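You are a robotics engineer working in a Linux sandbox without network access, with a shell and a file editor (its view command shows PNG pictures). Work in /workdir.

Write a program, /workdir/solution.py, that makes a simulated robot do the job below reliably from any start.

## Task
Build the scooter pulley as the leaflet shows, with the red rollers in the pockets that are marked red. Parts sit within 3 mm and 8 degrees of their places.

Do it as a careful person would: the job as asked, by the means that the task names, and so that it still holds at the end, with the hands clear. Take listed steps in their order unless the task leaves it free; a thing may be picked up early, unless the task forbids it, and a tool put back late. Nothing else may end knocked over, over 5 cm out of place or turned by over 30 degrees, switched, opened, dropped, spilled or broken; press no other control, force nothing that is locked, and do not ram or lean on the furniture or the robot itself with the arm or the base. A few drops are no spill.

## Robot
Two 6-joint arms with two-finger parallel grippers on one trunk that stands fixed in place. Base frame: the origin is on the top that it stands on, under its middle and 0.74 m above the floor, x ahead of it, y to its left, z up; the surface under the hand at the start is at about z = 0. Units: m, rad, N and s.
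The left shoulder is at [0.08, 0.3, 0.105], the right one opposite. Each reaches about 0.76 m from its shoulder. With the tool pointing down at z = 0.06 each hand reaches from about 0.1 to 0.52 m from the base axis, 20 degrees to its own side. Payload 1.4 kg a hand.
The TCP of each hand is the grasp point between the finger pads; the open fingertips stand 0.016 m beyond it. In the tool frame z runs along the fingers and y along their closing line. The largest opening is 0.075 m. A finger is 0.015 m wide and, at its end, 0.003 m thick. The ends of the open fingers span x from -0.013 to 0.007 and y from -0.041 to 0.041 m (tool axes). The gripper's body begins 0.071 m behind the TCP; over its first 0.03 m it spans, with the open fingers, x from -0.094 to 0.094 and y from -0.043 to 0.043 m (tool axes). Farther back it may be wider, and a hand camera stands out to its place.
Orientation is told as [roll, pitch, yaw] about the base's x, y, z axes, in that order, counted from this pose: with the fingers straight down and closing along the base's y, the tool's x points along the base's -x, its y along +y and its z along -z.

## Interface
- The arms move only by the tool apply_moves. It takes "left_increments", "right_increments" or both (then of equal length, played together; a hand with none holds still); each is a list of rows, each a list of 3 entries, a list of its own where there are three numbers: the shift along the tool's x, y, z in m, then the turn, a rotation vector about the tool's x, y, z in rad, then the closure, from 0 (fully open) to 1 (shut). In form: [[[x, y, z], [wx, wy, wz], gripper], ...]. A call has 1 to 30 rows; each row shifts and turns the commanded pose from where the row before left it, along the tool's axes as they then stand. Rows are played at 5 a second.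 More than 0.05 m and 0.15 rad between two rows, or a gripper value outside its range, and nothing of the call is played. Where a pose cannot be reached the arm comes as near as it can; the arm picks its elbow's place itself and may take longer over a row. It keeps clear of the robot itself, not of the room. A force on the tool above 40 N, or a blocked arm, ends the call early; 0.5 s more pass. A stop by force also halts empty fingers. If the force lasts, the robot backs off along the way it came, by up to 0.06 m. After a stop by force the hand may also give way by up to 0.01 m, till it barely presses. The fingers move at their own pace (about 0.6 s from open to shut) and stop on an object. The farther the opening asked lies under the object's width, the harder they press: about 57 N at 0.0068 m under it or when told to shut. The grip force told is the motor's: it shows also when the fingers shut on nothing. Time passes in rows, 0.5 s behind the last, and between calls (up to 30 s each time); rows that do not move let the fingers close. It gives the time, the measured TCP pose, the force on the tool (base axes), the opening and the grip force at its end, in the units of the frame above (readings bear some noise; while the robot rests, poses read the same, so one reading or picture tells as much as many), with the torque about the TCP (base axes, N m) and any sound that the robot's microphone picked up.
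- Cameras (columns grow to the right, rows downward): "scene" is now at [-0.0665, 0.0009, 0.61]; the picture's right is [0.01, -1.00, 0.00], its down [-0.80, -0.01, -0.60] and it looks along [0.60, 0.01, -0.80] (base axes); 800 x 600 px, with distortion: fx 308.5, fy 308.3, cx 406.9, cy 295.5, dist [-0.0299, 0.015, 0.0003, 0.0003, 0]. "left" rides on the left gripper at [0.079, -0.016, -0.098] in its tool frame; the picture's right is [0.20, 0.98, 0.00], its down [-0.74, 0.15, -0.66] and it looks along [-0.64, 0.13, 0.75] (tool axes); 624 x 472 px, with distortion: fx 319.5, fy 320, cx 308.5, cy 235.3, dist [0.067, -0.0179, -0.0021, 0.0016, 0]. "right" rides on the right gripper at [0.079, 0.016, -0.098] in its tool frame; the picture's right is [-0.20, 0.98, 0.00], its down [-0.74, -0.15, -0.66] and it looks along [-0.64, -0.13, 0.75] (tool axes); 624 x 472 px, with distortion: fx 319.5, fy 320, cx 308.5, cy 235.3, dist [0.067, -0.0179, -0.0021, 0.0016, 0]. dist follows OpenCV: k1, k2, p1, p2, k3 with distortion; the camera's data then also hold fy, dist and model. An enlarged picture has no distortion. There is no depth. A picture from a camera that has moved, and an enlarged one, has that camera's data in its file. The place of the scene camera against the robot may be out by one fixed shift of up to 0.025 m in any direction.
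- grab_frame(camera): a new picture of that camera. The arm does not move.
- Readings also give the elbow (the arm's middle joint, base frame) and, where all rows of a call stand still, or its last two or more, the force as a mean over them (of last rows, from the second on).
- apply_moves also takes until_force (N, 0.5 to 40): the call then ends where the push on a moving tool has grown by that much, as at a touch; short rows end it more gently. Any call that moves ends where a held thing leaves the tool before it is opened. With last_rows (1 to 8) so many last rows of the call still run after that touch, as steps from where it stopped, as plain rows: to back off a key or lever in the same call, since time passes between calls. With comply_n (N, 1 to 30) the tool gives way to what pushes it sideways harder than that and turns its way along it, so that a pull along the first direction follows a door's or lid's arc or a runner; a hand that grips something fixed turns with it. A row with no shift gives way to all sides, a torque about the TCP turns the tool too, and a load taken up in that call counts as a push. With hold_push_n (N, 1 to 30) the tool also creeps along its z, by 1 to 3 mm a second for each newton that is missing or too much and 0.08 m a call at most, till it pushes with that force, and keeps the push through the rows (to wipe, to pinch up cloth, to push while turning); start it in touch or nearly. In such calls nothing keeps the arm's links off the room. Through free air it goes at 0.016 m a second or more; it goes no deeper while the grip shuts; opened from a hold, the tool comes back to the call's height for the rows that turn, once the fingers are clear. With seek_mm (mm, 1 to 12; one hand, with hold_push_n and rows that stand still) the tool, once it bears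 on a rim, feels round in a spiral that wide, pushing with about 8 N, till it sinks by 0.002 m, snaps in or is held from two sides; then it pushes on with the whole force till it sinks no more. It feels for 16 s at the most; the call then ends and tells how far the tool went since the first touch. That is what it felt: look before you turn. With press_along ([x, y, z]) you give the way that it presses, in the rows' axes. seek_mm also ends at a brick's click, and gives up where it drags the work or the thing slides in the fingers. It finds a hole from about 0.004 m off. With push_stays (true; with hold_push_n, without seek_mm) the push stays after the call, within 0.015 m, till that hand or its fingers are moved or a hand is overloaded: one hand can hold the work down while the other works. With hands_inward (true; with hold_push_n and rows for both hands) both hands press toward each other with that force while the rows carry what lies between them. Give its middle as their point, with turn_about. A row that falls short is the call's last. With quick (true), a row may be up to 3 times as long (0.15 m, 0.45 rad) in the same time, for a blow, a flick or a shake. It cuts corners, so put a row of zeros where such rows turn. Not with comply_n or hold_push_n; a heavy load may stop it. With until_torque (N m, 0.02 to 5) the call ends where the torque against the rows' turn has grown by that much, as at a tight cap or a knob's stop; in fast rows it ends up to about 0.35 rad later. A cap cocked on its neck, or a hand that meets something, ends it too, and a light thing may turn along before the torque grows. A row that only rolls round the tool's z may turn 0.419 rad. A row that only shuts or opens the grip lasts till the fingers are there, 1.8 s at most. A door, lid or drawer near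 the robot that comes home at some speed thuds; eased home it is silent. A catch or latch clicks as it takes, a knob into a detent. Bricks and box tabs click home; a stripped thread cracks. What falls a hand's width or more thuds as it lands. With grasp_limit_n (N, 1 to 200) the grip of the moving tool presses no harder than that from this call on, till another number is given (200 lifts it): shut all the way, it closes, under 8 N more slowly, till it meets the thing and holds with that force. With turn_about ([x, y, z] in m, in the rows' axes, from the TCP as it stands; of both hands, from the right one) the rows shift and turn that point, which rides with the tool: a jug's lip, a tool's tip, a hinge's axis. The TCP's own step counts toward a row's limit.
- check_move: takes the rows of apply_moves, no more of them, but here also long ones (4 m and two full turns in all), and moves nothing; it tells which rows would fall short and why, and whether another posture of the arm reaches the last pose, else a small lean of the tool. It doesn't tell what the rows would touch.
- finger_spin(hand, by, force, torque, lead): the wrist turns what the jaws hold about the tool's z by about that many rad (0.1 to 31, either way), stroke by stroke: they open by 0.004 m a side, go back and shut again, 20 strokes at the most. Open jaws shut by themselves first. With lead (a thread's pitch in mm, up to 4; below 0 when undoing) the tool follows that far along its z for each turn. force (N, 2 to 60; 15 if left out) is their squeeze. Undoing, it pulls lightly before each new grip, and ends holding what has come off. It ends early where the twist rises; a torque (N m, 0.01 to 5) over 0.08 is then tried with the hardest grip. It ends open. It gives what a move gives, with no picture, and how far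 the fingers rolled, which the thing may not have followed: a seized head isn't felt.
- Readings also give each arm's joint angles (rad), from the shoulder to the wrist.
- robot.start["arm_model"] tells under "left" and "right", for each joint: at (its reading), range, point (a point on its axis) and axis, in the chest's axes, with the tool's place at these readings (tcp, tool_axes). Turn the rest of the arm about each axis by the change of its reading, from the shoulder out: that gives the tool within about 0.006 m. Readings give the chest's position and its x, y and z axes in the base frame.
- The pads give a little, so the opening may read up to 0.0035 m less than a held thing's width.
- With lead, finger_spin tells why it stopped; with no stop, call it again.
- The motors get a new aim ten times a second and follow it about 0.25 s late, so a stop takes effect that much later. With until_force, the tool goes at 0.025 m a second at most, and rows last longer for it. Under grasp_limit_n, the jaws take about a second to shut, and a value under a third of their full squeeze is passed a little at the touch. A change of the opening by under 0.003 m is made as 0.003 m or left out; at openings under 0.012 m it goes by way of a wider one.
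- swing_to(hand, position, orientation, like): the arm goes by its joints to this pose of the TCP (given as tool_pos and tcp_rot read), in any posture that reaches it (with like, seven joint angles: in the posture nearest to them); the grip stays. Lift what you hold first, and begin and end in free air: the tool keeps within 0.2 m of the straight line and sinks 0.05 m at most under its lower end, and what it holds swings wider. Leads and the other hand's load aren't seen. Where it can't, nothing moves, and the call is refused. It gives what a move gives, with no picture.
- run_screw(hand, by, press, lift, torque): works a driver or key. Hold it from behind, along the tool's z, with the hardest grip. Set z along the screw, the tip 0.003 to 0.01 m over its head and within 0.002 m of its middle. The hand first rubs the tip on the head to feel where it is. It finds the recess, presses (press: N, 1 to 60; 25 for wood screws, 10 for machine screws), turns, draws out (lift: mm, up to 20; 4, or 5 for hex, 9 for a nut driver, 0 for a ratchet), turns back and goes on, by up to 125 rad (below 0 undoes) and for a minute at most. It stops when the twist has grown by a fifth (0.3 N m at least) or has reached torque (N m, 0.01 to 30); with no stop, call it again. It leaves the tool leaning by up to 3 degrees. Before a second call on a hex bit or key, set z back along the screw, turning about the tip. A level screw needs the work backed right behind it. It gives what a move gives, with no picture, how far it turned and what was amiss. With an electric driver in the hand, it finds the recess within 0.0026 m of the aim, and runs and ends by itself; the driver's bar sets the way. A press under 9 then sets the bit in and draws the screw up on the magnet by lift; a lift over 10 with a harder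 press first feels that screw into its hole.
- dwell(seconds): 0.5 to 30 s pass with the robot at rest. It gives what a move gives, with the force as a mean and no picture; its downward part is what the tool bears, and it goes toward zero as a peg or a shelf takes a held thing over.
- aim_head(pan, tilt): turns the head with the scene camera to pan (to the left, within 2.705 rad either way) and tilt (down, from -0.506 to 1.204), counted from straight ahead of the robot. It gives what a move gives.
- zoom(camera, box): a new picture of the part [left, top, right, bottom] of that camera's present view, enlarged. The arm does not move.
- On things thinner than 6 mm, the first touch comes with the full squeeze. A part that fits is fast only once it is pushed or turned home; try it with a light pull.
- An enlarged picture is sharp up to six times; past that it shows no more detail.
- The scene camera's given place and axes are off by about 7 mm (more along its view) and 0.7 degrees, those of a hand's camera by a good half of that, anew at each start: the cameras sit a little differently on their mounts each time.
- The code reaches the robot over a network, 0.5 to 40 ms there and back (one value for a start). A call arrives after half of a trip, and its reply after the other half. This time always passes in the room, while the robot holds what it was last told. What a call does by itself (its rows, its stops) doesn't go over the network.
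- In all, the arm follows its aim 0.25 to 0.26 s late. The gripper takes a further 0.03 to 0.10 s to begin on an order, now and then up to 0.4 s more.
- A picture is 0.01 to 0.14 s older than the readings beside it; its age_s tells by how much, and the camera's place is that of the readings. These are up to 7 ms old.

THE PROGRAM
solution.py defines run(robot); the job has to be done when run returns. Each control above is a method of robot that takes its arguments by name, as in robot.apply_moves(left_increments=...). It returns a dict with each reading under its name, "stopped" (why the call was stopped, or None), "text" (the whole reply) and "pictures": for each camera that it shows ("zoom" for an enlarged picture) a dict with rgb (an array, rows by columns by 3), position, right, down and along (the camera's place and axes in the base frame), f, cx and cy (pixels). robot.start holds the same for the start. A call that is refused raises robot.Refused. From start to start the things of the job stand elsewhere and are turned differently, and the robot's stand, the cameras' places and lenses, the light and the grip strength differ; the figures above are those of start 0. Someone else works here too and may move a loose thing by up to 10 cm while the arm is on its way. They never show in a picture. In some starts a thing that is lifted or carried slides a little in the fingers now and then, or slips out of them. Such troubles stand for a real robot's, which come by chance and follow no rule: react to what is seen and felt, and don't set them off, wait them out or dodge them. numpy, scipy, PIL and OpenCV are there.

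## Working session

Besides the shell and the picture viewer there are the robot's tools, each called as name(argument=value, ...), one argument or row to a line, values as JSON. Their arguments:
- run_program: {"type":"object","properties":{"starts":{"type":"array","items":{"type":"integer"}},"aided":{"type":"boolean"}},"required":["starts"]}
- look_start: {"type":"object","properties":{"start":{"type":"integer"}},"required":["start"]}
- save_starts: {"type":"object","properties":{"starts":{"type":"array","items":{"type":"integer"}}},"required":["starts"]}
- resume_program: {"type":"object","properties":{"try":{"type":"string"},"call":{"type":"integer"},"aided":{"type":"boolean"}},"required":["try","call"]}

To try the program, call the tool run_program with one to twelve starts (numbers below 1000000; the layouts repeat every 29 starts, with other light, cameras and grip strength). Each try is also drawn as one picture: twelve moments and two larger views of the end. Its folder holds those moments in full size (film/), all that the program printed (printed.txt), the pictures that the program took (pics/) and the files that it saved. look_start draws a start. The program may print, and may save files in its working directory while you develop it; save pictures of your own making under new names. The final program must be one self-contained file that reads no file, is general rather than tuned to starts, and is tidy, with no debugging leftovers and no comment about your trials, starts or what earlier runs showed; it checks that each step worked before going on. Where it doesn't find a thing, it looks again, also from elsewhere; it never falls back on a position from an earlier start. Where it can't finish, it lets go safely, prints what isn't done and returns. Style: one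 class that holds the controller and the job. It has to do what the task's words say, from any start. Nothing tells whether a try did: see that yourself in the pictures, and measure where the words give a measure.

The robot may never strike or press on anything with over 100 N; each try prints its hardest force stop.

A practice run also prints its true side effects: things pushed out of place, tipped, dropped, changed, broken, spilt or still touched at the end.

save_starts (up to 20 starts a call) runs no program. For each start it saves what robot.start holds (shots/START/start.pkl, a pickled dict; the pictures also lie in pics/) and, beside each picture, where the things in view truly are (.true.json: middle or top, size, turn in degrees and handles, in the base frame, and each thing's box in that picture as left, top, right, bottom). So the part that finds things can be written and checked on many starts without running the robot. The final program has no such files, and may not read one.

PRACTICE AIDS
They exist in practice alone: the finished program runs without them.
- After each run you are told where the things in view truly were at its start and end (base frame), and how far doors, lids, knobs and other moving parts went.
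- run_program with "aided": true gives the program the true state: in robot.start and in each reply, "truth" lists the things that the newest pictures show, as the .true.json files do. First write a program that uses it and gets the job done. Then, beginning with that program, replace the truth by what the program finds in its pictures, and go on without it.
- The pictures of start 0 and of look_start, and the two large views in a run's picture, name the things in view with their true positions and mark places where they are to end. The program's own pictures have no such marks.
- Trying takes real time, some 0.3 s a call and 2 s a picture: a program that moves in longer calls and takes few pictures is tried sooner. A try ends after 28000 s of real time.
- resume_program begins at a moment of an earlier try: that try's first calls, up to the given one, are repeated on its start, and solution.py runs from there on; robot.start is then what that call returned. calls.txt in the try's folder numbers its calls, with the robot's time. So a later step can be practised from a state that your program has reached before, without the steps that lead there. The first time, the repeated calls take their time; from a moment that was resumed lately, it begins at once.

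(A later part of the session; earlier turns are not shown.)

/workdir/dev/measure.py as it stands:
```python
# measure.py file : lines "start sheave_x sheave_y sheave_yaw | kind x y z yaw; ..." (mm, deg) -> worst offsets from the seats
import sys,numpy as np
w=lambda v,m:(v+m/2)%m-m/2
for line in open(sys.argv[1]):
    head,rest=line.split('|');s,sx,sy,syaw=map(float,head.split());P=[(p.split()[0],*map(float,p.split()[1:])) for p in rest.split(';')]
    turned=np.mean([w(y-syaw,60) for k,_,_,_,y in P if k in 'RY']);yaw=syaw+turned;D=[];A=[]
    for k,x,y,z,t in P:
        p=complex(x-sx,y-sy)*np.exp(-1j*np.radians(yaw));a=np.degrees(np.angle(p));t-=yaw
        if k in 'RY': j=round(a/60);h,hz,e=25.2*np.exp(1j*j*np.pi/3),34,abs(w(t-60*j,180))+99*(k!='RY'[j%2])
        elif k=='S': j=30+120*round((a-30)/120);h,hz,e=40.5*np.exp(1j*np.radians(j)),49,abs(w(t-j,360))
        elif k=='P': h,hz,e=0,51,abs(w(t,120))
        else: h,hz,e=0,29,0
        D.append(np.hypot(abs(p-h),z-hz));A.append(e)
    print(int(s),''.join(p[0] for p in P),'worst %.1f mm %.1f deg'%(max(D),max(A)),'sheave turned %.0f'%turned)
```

run_program(
  starts=[212,213,214,215,216,217,218,219,220,221,222,223],
)

```text
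start 212: the program ran to its end; ended at 684 s after 420 calls; force stops 0; side effects: none; picture: runs/040_start212/film.png
truly, at the start (base frame, m): red roller middle [0.209, 0.144, 0.024], turned 1.0 degrees; yellow roller middle [0.206, 0.394, 0.024], turned 1.0 degrees; red roller middle [0.21, 0.089, 0.024], turned 1.0 degrees; yellow roller middle [0.205, 0.449, 0.024], turned 1.0 degrees; red roller middle [0.21, 0.034, 0.024], turned 1.0 degrees; yellow roller middle [0.204, 0.504, 0.024], turned 1.0 degrees; pulley boss middle [0.401, 0.251, 0.029], turned -136.0 degrees; ramp plate middle [0.325, 0.506, 0.03], turned -89.0 degrees; guide shoe middle [0.353, 0.323, 0.023], turned -107.0 degrees; guide shoe middle [0.364, 0.198, 0.023], turned 90.0 degrees; guide shoe middle [0.246, 0.011, 0.023], turned -35.0 degrees; pulley sheave middle [0.272, 0.27, 0.037], turned -89.0 degrees; pulley board middle [0.292, 0.27, 0.015], turned -89.0 degrees
truly, at the end (base frame, m): yellow roller middle [0.293, 0.257, 0.034], turned -32.0 degrees; yellow roller middle [0.272, 0.296, 0.034], turned 88.0 degrees; pulley boss middle [0.272, 0.27, 0.029], turned -137.0 degrees; ramp plate middle [0.271, 0.27, 0.051], turned -91.0 degrees; guide shoe middle [0.231, 0.271, 0.049], turned 179.0 degrees; guide shoe middle [0.291, 0.235, 0.049], turned -61.0 degrees; guide shoe middle [0.292, 0.305, 0.049], turned 59.0 degrees; pulley sheave middle [0.272, 0.27, 0.037], turned -91.0 degrees
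The pulley is built.

start 213: the program ran to its end; ended at 593 s after 391 calls; force stops 0; side effects: none; picture: runs/040_start213/film.png
truly, at the start (base frame, m): red roller middle [0.215, 0.148, 0.024], turned -1.0 degrees; yellow roller middle [0.218, 0.398, 0.024], turned -1.0 degrees; red roller middle [0.214, 0.093, 0.024], turned -1.0 degrees; yellow roller middle [0.219, 0.453, 0.024], turned -1.0 degrees; red roller middle [0.213, 0.038, 0.024], turned -1.0 degrees; yellow roller middle [0.22, 0.508, 0.024], turned -1.0 degrees; pulley boss middle [0.384, 0.33, 0.029], turned 143.0 degrees; ramp plate middle [0.34, 0.506, 0.03], turned -91.0 degrees; guide shoe middle [0.394, 0.121, 0.023], turned -50.0 degrees; guide shoe middle [0.41, 0.184, 0.023], turned -128.0 degrees; guide shoe middle [0.296, 0.014, 0.023], turned 10.0 degrees; pulley sheave middle [0.282, 0.272, 0.037], turned -91.0 degrees; pulley board middle [0.302, 0.272, 0.015], turned -91.0 degrees
truly, at the end (base frame, m): yellow roller middle [0.304, 0.261, 0.034], turned -28.0 degrees; yellow roller middle [0.259, 0.259, 0.034], turned -148.0 degrees; yellow roller middle [0.28, 0.298, 0.034], turned 91.0 degrees; pulley boss middle [0.281, 0.272, 0.029], turned 143.0 degrees; ramp plate middle [0.281, 0.272, 0.051], turned -88.0 degrees; guide shoe middle [0.302, 0.238, 0.049], turned -58.0 degrees; guide shoe middle [0.3, 0.308, 0.049], turned 60.0 degrees; guide shoe middle [0.241, 0.271, 0.049], turned -178.0 degrees; pulley sheave middle [0.281, 0.273, 0.037], turned -88.0 degrees
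Setback: the yellow roller is no longer where it was seen
The pulley is built.

start 214: the program ran to its end; ended at 542 s after 327 calls; force stops 0; side effects: none; picture: runs/040_start214/film.png
truly, at the start (base frame, m): red roller middle [0.236, 0.08, 0.024], turned -43.0 degrees; yellow roller middle [0.407, 0.263, 0.024], turned -43.0 degrees; red roller middle [0.198, 0.04, 0.024], turned -43.0 degrees; yellow roller middle [0.445, 0.303, 0.024], turned -43.0 degrees; red roller middle [0.161, 0.0, 0.024], turned -43.0 degrees; yellow roller middle [0.482, 0.343, 0.024], turned -43.0 degrees; pulley boss middle [0.462, 0.024, 0.029], turned -158.0 degrees; ramp plate middle [0.57, 0.261, 0.03], turned -133.0 degrees; guide shoe middle [0.392, -0.034, 0.023], turned -143.0 degrees; guide shoe middle [0.44, 0.208, 0.023], turned 17.0 degrees; guide shoe middle [0.214, -0.103, 0.023], turned -171.0 degrees; pulley sheave middle [0.369, 0.127, 0.037], turned -133.0 degrees; pulley board middle [0.384, 0.113, 0.015], turned -133.0 degrees; leaflet middle [0.578, -0.055, 0.133], turned -135.0 degrees
truly, at the end (base frame, m): yellow roller middle [0.344, 0.133, 0.034], turned 165.0 degrees; yellow roller middle [0.375, 0.101, 0.034], turned -75.0 degrees; yellow roller middle [0.387, 0.144, 0.034], turned 46.0 degrees; pulley boss middle [0.369, 0.127, 0.029], turned -161.0 degrees; ramp plate middle [0.369, 0.127, 0.051], turned -135.0 degrees; guide shoe middle [0.408, 0.137, 0.049], turned 15.0 degrees; guide shoe middle [0.358, 0.087, 0.049], turned -105.0 degrees; guide shoe middle [0.341, 0.155, 0.049], turned 135.0 degrees
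The pulley is built.

start 215: the program ran to its end; ended at 559 s after 329 calls; force stops 0; side effects: none; picture: runs/040_start215/film.png
truly, at the start (base frame, m): red roller middle [0.27, 0.143, 0.024], turned -51.0 degrees; yellow roller middle [0.463, 0.302, 0.024], turned -51.0 degrees; red roller middle [0.228, 0.108, 0.024], turned -51.0 degrees; yellow roller middle [0.506, 0.337, 0.024], turned -51.0 degrees; red roller middle [0.185, 0.073, 0.024], turned -51.0 degrees; yellow roller middle [0.548, 0.372, 0.024], turned -51.0 degrees; pulley boss middle [0.486, 0.254, 0.029], turned -74.0 degrees; ramp plate middle [0.625, 0.279, 0.03], turned -141.0 degrees; guide shoe middle [0.48, 0.078, 0.023], turned 50.0 degrees; guide shoe middle [0.537, 0.159, 0.023], turned -33.0 degrees; guide shoe middle [0.292, -0.048, 0.023], turned -155.0 degrees; pulley sheave middle [0.408, 0.172, 0.037], turned -141.0 degrees; pulley board middle [0.421, 0.157, 0.015], turned -141.0 degrees; leaflet middle [0.583, -0.04, 0.133], turned -141.0 degrees
truly, at the end (base frame, m): yellow roller middle [0.384, 0.181, 0.034], turned 159.0 degrees; yellow roller middle [0.412, 0.147, 0.034], turned -80.0 degrees; yellow roller middle [0.428, 0.189, 0.034], turned 40.0 degrees; pulley boss middle [0.408, 0.172, 0.029], turned -79.0 degrees; ramp plate middle [0.408, 0.172, 0.051], turned -141.0 degrees; guide shoe middle [0.394, 0.134, 0.049], turned -111.0 degrees; guide shoe middle [0.382, 0.203, 0.049], turned 128.0 degrees; guide shoe middle [0.449, 0.179, 0.049], turned 10.0 degrees
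The pulley is built.

start 216: the program ran to its end; ended at 613 s after 376 calls; force stops 0; side effects: none; picture: runs/040_start216/film.png
truly, at the start (base frame, m): red roller middle [0.294, 0.116, 0.024], turned -48.0 degrees; yellow roller middle [0.481, 0.282, 0.024], turned -48.0 degrees; red roller middle [0.253, 0.08, 0.024], turned -48.0 degrees; yellow roller middle [0.522, 0.319, 0.024], turned -48.0 degrees; red roller middle [0.212, 0.043, 0.024], turned -48.0 degrees; yellow roller middle [0.563, 0.355, 0.024], turned -48.0 degrees; pulley boss middle [0.492, 0.009, 0.029], turned 124.0 degrees; ramp plate middle [0.643, 0.265, 0.03], turned -138.0 degrees; guide shoe middle [0.625, 0.137, 0.023], turned -125.0 degrees; guide shoe middle [0.408, -0.049, 0.023], turned -12.0 degrees; guide shoe middle [0.195, -0.058, 0.023], turned -121.0 degrees; pulley sheave middle [0.431, 0.15, 0.037], turned -138.0 degrees; pulley board middle [0.444, 0.135, 0.015], turned -138.0 degrees; leaflet middle [0.613, -0.055, 0.133], turned -138.0 degrees
truly, at the end (base frame, m): yellow roller middle [0.406, 0.16, 0.034], turned -21.0 degrees; yellow roller middle [0.452, 0.167, 0.034], turned -141.0 degrees; yellow roller middle [0.435, 0.125, 0.034], turned 99.0 degrees; pulley boss middle [0.431, 0.151, 0.029], turned 146.0 degrees; ramp plate middle [0.431, 0.15, 0.051], turned -22.0 degrees; guide shoe middle [0.406, 0.182, 0.049], turned 129.0 degrees; guide shoe middle [0.471, 0.157, 0.049], turned 8.0 degrees; guide shoe middle [0.417, 0.113, 0.049], turned -111.0 degrees
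Setback: the red roller is no longer where it was seen
The pulley is built.

start 217: the program ran to its end; ended at 576 s after 346 calls; force stops 0; side effects: none; picture: runs/040_start217/film.png
truly, at the start (base frame, m): red roller middle [0.28, 0.13, 0.024], turned -51.0 degrees; yellow roller middle [0.474, 0.286, 0.024], turned -51.0 degrees; red roller middle [0.237, 0.095, 0.024], turned -51.0 degrees; yellow roller middle [0.517, 0.321, 0.024], turned -51.0 degrees; red roller middle [0.194, 0.061, 0.024], turned -51.0 degrees; yellow roller middle [0.56, 0.355, 0.024], turned -51.0 degrees; pulley boss middle [0.525, 0.274, 0.029], turned 156.0 degrees; ramp plate middle [0.636, 0.261, 0.03], turned -141.0 degrees; guide shoe middle [0.486, 0.075, 0.023], turned -91.0 degrees; guide shoe middle [0.369, 0.093, 0.023], turned 51.0 degrees; guide shoe middle [0.187, -0.037, 0.023], turned -173.0 degrees; pulley sheave middle [0.418, 0.157, 0.037], turned -141.0 degrees; pulley board middle [0.43, 0.142, 0.015], turned -141.0 degrees; leaflet middle [0.59, -0.057, 0.133], turned -141.0 degrees
truly, at the end (base frame, m): yellow roller middle [0.421, 0.132, 0.034], turned -81.0 degrees; yellow roller middle [0.437, 0.173, 0.034], turned 39.0 degrees; yellow roller middle [0.393, 0.167, 0.034], turned 158.0 degrees; pulley boss middle [0.417, 0.157, 0.029], turned 153.0 degrees; ramp plate middle [0.417, 0.157, 0.051], turned -141.0 degrees; guide shoe middle [0.457, 0.163, 0.049], turned 9.0 degrees; guide shoe middle [0.403, 0.12, 0.049], turned -112.0 degrees; guide shoe middle [0.391, 0.189, 0.049], turned 129.0 degrees
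The pulley is built.

start 218: the program ran to its end; ended at 577 s after 349 calls; force stops 0; side effects: none; picture: runs/040_start218/film.png
truly, at the start (base frame, m): red roller middle [0.25, 0.09, 0.024], turned -39.0 degrees; yellow roller middle [0.408, 0.284, 0.024], turned -39.0 degrees; red roller middle [0.216, 0.047, 0.024], turned -39.0 degrees; yellow roller middle [0.443, 0.327, 0.024], turned -39.0 degrees; red roller middle [0.181, 0.005, 0.024], turned -39.0 degrees; yellow roller middle [0.477, 0.369, 0.024], turned -39.0 degrees; pulley boss middle [0.393, -0.071, 0.029], turned 138.0 degrees; ramp plate middle [0.571, 0.293, 0.03], turned -129.0 degrees; guide shoe middle [0.273, 0.0, 0.023], turned -92.0 degrees; guide shoe middle [0.463, 0.095, 0.023], turned 125.0 degrees; guide shoe middle [0.14, -0.065, 0.023], turned -127.0 degrees; pulley sheave middle [0.38, 0.146, 0.037], turned -129.0 degrees; pulley board middle [0.395, 0.133, 0.015], turned -129.0 degrees; leaflet middle [0.593, -0.027, 0.133], turned -129.0 degrees
truly, at the end (base frame, m): yellow roller middle [0.355, 0.15, 0.034], turned -9.0 degrees; yellow roller middle [0.39, 0.122, 0.034], turned -69.0 degrees; yellow roller middle [0.396, 0.166, 0.034], turned 52.0 degrees; pulley boss middle [0.38, 0.146, 0.029], turned 154.0 degrees; ramp plate middle [0.381, 0.146, 0.051], turned -129.0 degrees; guide shoe middle [0.419, 0.161, 0.049], turned 21.0 degrees; guide shoe middle [0.375, 0.106, 0.049], turned -99.0 degrees; guide shoe middle [0.349, 0.171, 0.049], turned 142.0 degrees
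The pulley is built.

start 219: the program ran to its end; ended at 581 s after 342 calls; force stops 0; side effects: none; picture: runs/040_start219/film.png
truly, at the start (base frame, m): red roller middle [0.441, -0.322, 0.024], turned 48.0 degrees; yellow roller middle [0.254, -0.156, 0.024], turned 48.0 degrees; red roller middle [0.482, -0.358, 0.024], turned 48.0 degrees; yellow roller middle [0.213, -0.119, 0.024], turned 48.0 degrees; yellow roller middle [0.172, -0.082, 0.024], turned 48.0 degrees; pulley boss middle [0.585, -0.247, 0.029], turned 105.0 degrees; ramp plate middle [0.252, 0.008, 0.03], turned -42.0 degrees; guide shoe middle [0.402, -0.097, 0.023], turned 54.0 degrees; guide shoe middle [0.509, -0.096, 0.023], turned -111.0 degrees; guide shoe middle [0.629, -0.367, 0.023], turned 150.0 degrees; pulley sheave middle [0.391, -0.19, 0.037], turned -42.0 degrees; pulley board middle [0.404, -0.175, 0.015], turned -42.0 degrees; leaflet middle [0.561, 0.03, 0.133], turned -43.0 degrees
truly, at the end (base frame, m): pulley boss middle [0.391, -0.19, 0.029], turned 101.0 degrees; ramp plate middle [0.391, -0.19, 0.051], turned -40.0 degrees; guide shoe middle [0.431, -0.197, 0.049], turned -10.0 degrees; guide shoe middle [0.377, -0.152, 0.049], turned 109.0 degrees; guide shoe middle [0.365, -0.221, 0.049], turned -130.0 degrees
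The pulley is built.

start 220: the program ran to its end; ended at 608 s after 366 calls; force stops 0; side effects: none; picture: runs/040_start220/film.png
truly, at the start (base frame, m): red roller middle [0.292, 0.116, 0.024], turned -51.0 degrees; yellow roller middle [0.487, 0.273, 0.024], turned -51.0 degrees; red roller middle [0.249, 0.081, 0.024], turned -51.0 degrees; yellow roller middle [0.53, 0.307, 0.024], turned -51.0 degrees; red roller middle [0.206, 0.047, 0.024], turned -51.0 degrees; yellow roller middle [0.572, 0.341, 0.024], turned -51.0 degrees; pulley boss middle [0.534, 0.118, 0.029], turned 144.0 degrees; ramp plate middle [0.648, 0.248, 0.03], turned -141.0 degrees; guide shoe middle [0.471, 0.243, 0.023], turned 5.0 degrees; guide shoe middle [0.314, 0.086, 0.023], turned 175.0 degrees; guide shoe middle [0.209, -0.074, 0.023], turned -164.0 degrees; pulley sheave middle [0.43, 0.143, 0.037], turned -141.0 degrees; pulley board middle [0.443, 0.128, 0.015], turned -141.0 degrees; leaflet middle [0.603, -0.071, 0.133], turned -141.0 degrees
truly, at the end (base frame, m): yellow roller middle [0.407, 0.154, 0.034], turned -21.0 degrees; yellow roller middle [0.434, 0.118, 0.034], turned 98.0 degrees; yellow roller middle [0.45, 0.16, 0.034], turned -142.0 degrees; pulley boss middle [0.43, 0.144, 0.029], turned 142.0 degrees; ramp plate middle [0.43, 0.144, 0.051], turned -22.0 degrees; guide shoe middle [0.47, 0.15, 0.049], turned 7.0 degrees; guide shoe middle [0.405, 0.176, 0.049], turned 128.0 degrees; guide shoe middle [0.415, 0.106, 0.049], turned -112.0 degrees
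The pulley is built.

start 221: the program ran to its end; ended at 492 s after 300 calls; force stops 0; side effects: none; picture: runs/040_start221/film.png
truly, at the start (base frame, m): red roller middle [0.26, 0.099, 0.024], turned -41.0 degrees; yellow roller middle [0.424, 0.288, 0.024], turned -41.0 degrees; red roller middle [0.223, 0.058, 0.024], turned -41.0 degrees; yellow roller middle [0.46, 0.329, 0.024], turned -41.0 degrees; red roller middle [0.187, 0.016, 0.024], turned -41.0 degrees; yellow roller middle [0.496, 0.371, 0.024], turned -41.0 degrees; pulley boss middle [0.383, -0.039, 0.029], turned 51.0 degrees; ramp plate middle [0.587, 0.291, 0.03], turned -131.0 degrees; guide shoe middle [0.259, -0.011, 0.023], turned 150.0 degrees; guide shoe middle [0.307, 0.091, 0.023], turned -119.0 degrees; guide shoe middle [0.187, -0.104, 0.023], turned 103.0 degrees; pulley sheave middle [0.391, 0.151, 0.037], turned -131.0 degrees; pulley board middle [0.406, 0.137, 0.015], turned -131.0 degrees; leaflet middle [0.594, -0.046, 0.133], turned -131.0 degrees
truly, at the end (base frame, m): yellow roller middle [0.366, 0.156, 0.034], turned 167.0 degrees; yellow roller middle [0.399, 0.127, 0.034], turned -72.0 degrees; yellow roller middle [0.408, 0.17, 0.034], turned 47.0 degrees; pulley boss middle [0.391, 0.151, 0.029], turned 57.0 degrees; ramp plate middle [0.391, 0.151, 0.051], turned -132.0 degrees; guide shoe middle [0.361, 0.178, 0.049], turned 138.0 degrees; guide shoe middle [0.43, 0.163, 0.049], turned 18.0 degrees; guide shoe middle [0.382, 0.111, 0.049], turned -102.0 degrees
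The pulley is built.

start 222: the program ran to its end; ended at 547 s after 357 calls; force stops 0; side effects: none; picture: runs/040_start222/film.png
truly, at the start (base frame, m): red roller middle [0.226, 0.151, 0.024], turned 6.0 degrees; yellow roller middle [0.2, 0.4, 0.024], turned 6.0 degrees; red roller middle [0.231, 0.097, 0.024], turned 6.0 degrees; yellow roller middle [0.195, 0.455, 0.024], turned 6.0 degrees; red roller middle [0.237, 0.042, 0.024], turned 6.0 degrees; yellow roller middle [0.189, 0.509, 0.024], turned 6.0 degrees; pulley boss middle [0.425, 0.23, 0.029], turned 2.0 degrees; ramp plate middle [0.309, 0.522, 0.03], turned -84.0 degrees; guide shoe middle [0.344, 0.382, 0.023], turned 17.0 degrees; guide shoe middle [0.375, 0.115, 0.023], turned -81.0 degrees; guide shoe middle [0.372, 0.058, 0.023], turned -38.0 degrees; pulley sheave middle [0.278, 0.282, 0.037], turned -84.0 degrees; pulley board middle [0.298, 0.284, 0.015], turned -84.0 degrees
truly, at the end (base frame, m): yellow roller middle [0.301, 0.271, 0.034], turned -25.0 degrees; yellow roller middle [0.276, 0.308, 0.034], turned 95.0 degrees; pulley boss middle [0.278, 0.282, 0.029], turned -6.0 degrees; ramp plate middle [0.278, 0.282, 0.051], turned -85.0 degrees; guide shoe middle [0.295, 0.318, 0.049], turned 65.0 degrees; guide shoe middle [0.238, 0.278, 0.049], turned -175.0 degrees; guide shoe middle [0.301, 0.249, 0.049], turned -55.0 degrees; pulley sheave middle [0.278, 0.282, 0.037], turned -85.0 degrees; pulley board middle [0.298, 0.284, 0.015], turned -84.0 degrees
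Setback: a move ended early: stopped in row 12 (left hand): the held thing left the tool; the commanded pose is now the measured one
The pulley is built.

start 223: the program ran to its end; ended at 603 s after 348 calls; force stops 0; side effects: none; picture: runs/040_start223/film.png
truly, at the start (base frame, m): red roller middle [0.267, 0.097, 0.024], turned -40.0 degrees; yellow roller middle [0.427, 0.289, 0.024], turned -40.0 degrees; red roller middle [0.231, 0.054, 0.024], turned -40.0 degrees; yellow roller middle [0.462, 0.331, 0.024], turned -40.0 degrees; red roller middle [0.196, 0.012, 0.024], turned -40.0 degrees; yellow roller middle [0.497, 0.373, 0.024], turned -40.0 degrees; pulley boss middle [0.301, 0.058, 0.029], turned 120.0 degrees; ramp plate middle [0.59, 0.296, 0.03], turned -130.0 degrees; guide shoe middle [0.302, -0.026, 0.023], turned -84.0 degrees; guide shoe middle [0.507, 0.088, 0.023], turned -79.0 degrees; guide shoe middle [0.218, -0.13, 0.023], turned 56.0 degrees; pulley sheave middle [0.397, 0.151, 0.037], turned -130.0 degrees; pulley board middle [0.412, 0.138, 0.015], turned -130.0 degrees; leaflet middle [0.584, -0.049, 0.133], turned -130.0 degrees
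truly, at the end (base frame, m): yellow roller middle [0.405, 0.126, 0.034], turned -71.0 degrees; yellow roller middle [0.371, 0.156, 0.034], turned -13.0 degrees; yellow roller middle [0.415, 0.17, 0.034], turned -132.0 degrees; pulley boss middle [0.397, 0.151, 0.029], turned 126.0 degrees; ramp plate middle [0.397, 0.151, 0.051], turned -11.0 degrees; guide shoe middle [0.435, 0.164, 0.049], turned 18.0 degrees; guide shoe middle [0.367, 0.178, 0.049], turned 139.0 degrees; guide shoe middle [0.389, 0.111, 0.049], turned -102.0 degrees
Setback: the red roller is no longer where it was seen
The pulley is built.
```

```bash
cd /workdir && cat > /tmp/end40.txt <<'EOF'
212 272 270 -91 | Y 293 257 34 -32;Y 272 296 34 88;B 272 270 29 0;P 271 270 51 -91;S 231 271 49 179;S 291 235 49 -61;S 292 305 49 59
213 281 273 -88 | Y 304 261 34 -28;Y 259 259 34 -148;Y 280 298 34 91;B 281 272 29 0;P 281 272 51 -88;S 302 238 49 -58;S 300 308 49 60;S 241 271 49 -178
214 369 127 -133 | Y 344 133 34 165;Y 375 101 34 -75;Y 387 144 34 46;B 369 127 29 0;P 369 127 51 -135;S 408 137 49 15;S 358 87 49 -105;S 341 155 49 135
215 408 172 -141 | Y 384 181 34 159;Y 412 147 34 -80;Y 428 189 34 40;B 408 172 29 0;P 408 172 51 -141;S 394 134 49 -111;S 382 203 49 128;S 449 179 49 10
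216 431 150 -138 | Y 406 160 34 -21;Y 452 167 34 -141;Y 435 125 34 99;B 431 151 29 0;P 431 150 51 -22;S 406 182 49 129;S 471 157 49 8;S 417 113 49 -111
217 418 157 -141 | Y 421 132 34 -81;Y 437 173 34 39;Y 393 167 34 158;B 417 157 29 0;P 417 157 51 -141;S 457 163 49 9;S 403 120 49 -112;S 391 189 49 129
218 380 146 -129 | Y 355 150 34 -9;Y 390 122 34 -69;Y 396 166 34 52;B 380 146 29 0;P 381 146 51 -129;S 419 161 49 21;S 375 106 49 -99;S 349 171 49 142
219 391 -190 -42 | B 391 -190 29 0;P 391 -190 51 -40;S 431 -197 49 -10;S 377 -152 49 109;S 365 -221 49 -130
220 430 143 -141 | Y 407 154 34 -21;Y 434 118 34 98;Y 450 160 34 -142;B 430 144 29 0;P 430 144 51 -22;S 470 150 49 7;S 405 176 49 128;S 415 106 49 -112
221 391 151 -131 | Y 366 156 34 167;Y 399 127 34 -72;Y 408 170 34 47;B 391 151 29 0;P 391 151 51 -132;S 361 178 49 138;S 430 163 49 18;S 382 111 49 -102
222 278 282 -85 | Y 301 271 34 -25;Y 276 308 34 95;B 278 282 29 0;P 278 282 51 -85;S 295 318 49 65;S 238 278 49 -175;S 301 249 49 -55
223 397 151 -130 | Y 405 126 34 -71;Y 371 156 34 -13;Y 415 170 34 -132;B 397 151 29 0;P 397 151 51 -11;S 435 164 49 18;S 367 178 49 139;S 389 111 49 -102
EOF
sed -i "s/if k in 'RY'\]);yaw/if k in 'RY'] or [0]);yaw/" dev/measure.py; python dev/measure.py /tmp/end40.txt; python dev/proof.py 40
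```

```text
212 YYBPSSS worst 1.6 mm 1.0 deg sheave turned -1
213 YYYBPSSS worst 1.0 mm 1.7 deg sheave turned -0
214 YYYBPSSS worst 1.8 mm 0.7 deg sheave turned -2
215 YYYBPSSS worst 1.1 mm 1.7 deg sheave turned 1
216 YYYBPSSS worst 1.8 mm 1.0 deg sheave turned -3
217 YYYBPSSS worst 1.7 mm 0.7 deg sheave turned -0
218 YYYBPSSS worst 1.3 mm 0.7 deg sheave turned 0
219 BPSSS worst 1.6 mm 2.0 deg sheave turned 0
220 YYYBPSSS worst 1.7 mm 1.3 deg sheave turned -1
221 YYYBPSSS worst 0.7 mm 0.7 deg sheave turned -2
222 YYBPSSS worst 0.9 mm 0.0 deg sheave turned 0
223 YYYBPSSS worst 1.4 mm 1.0 deg sheave turned -2
```

View /tmp/proof_a.png

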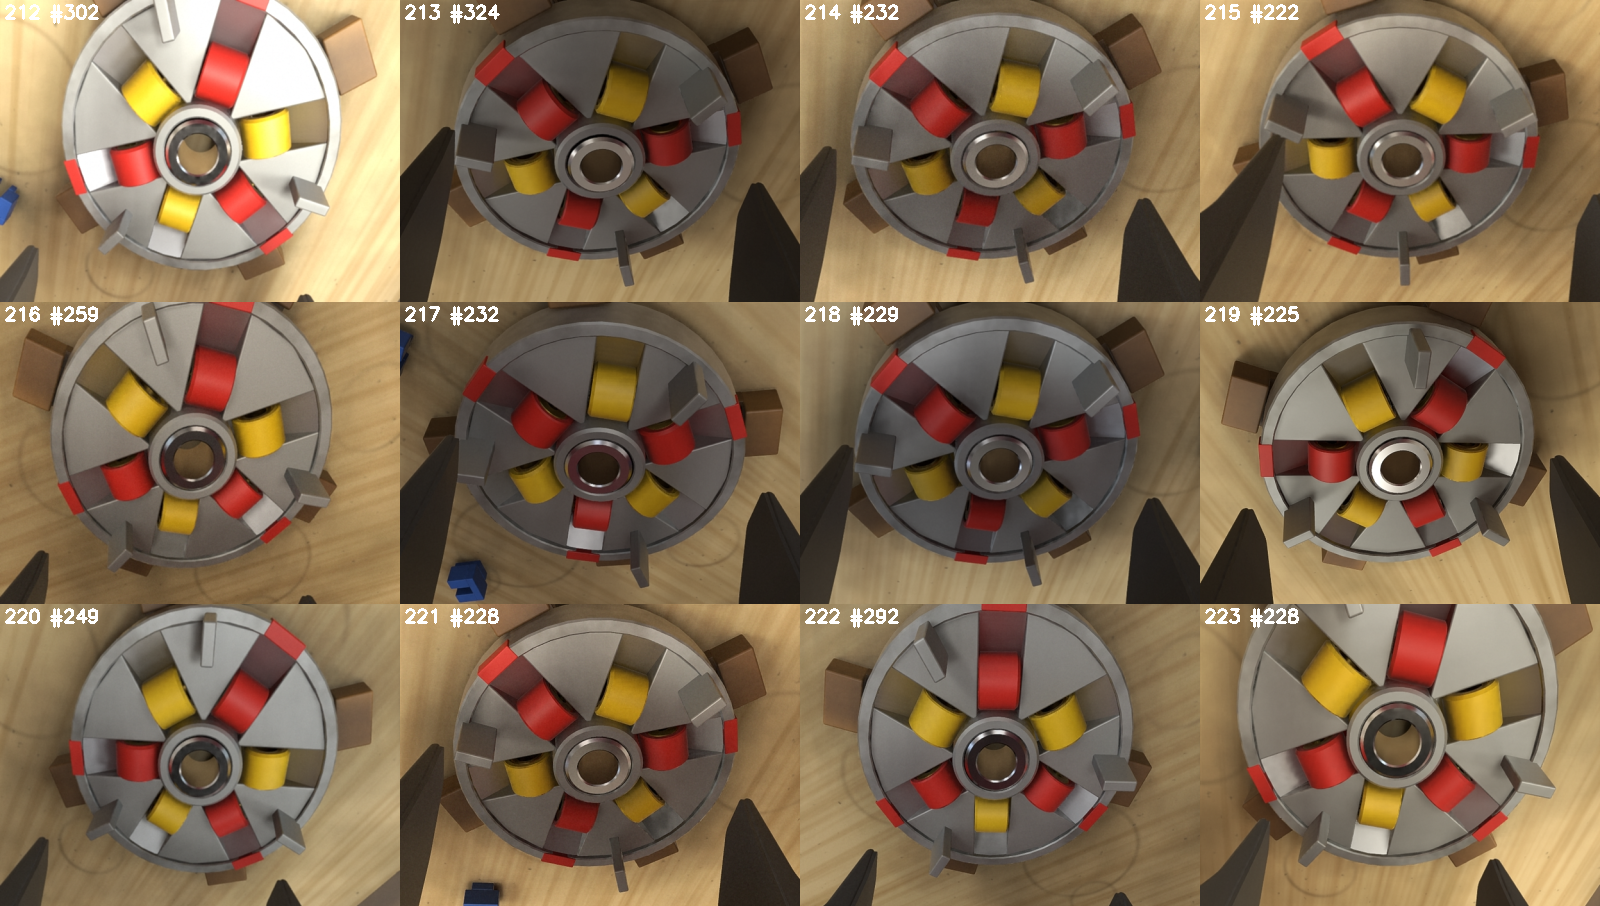

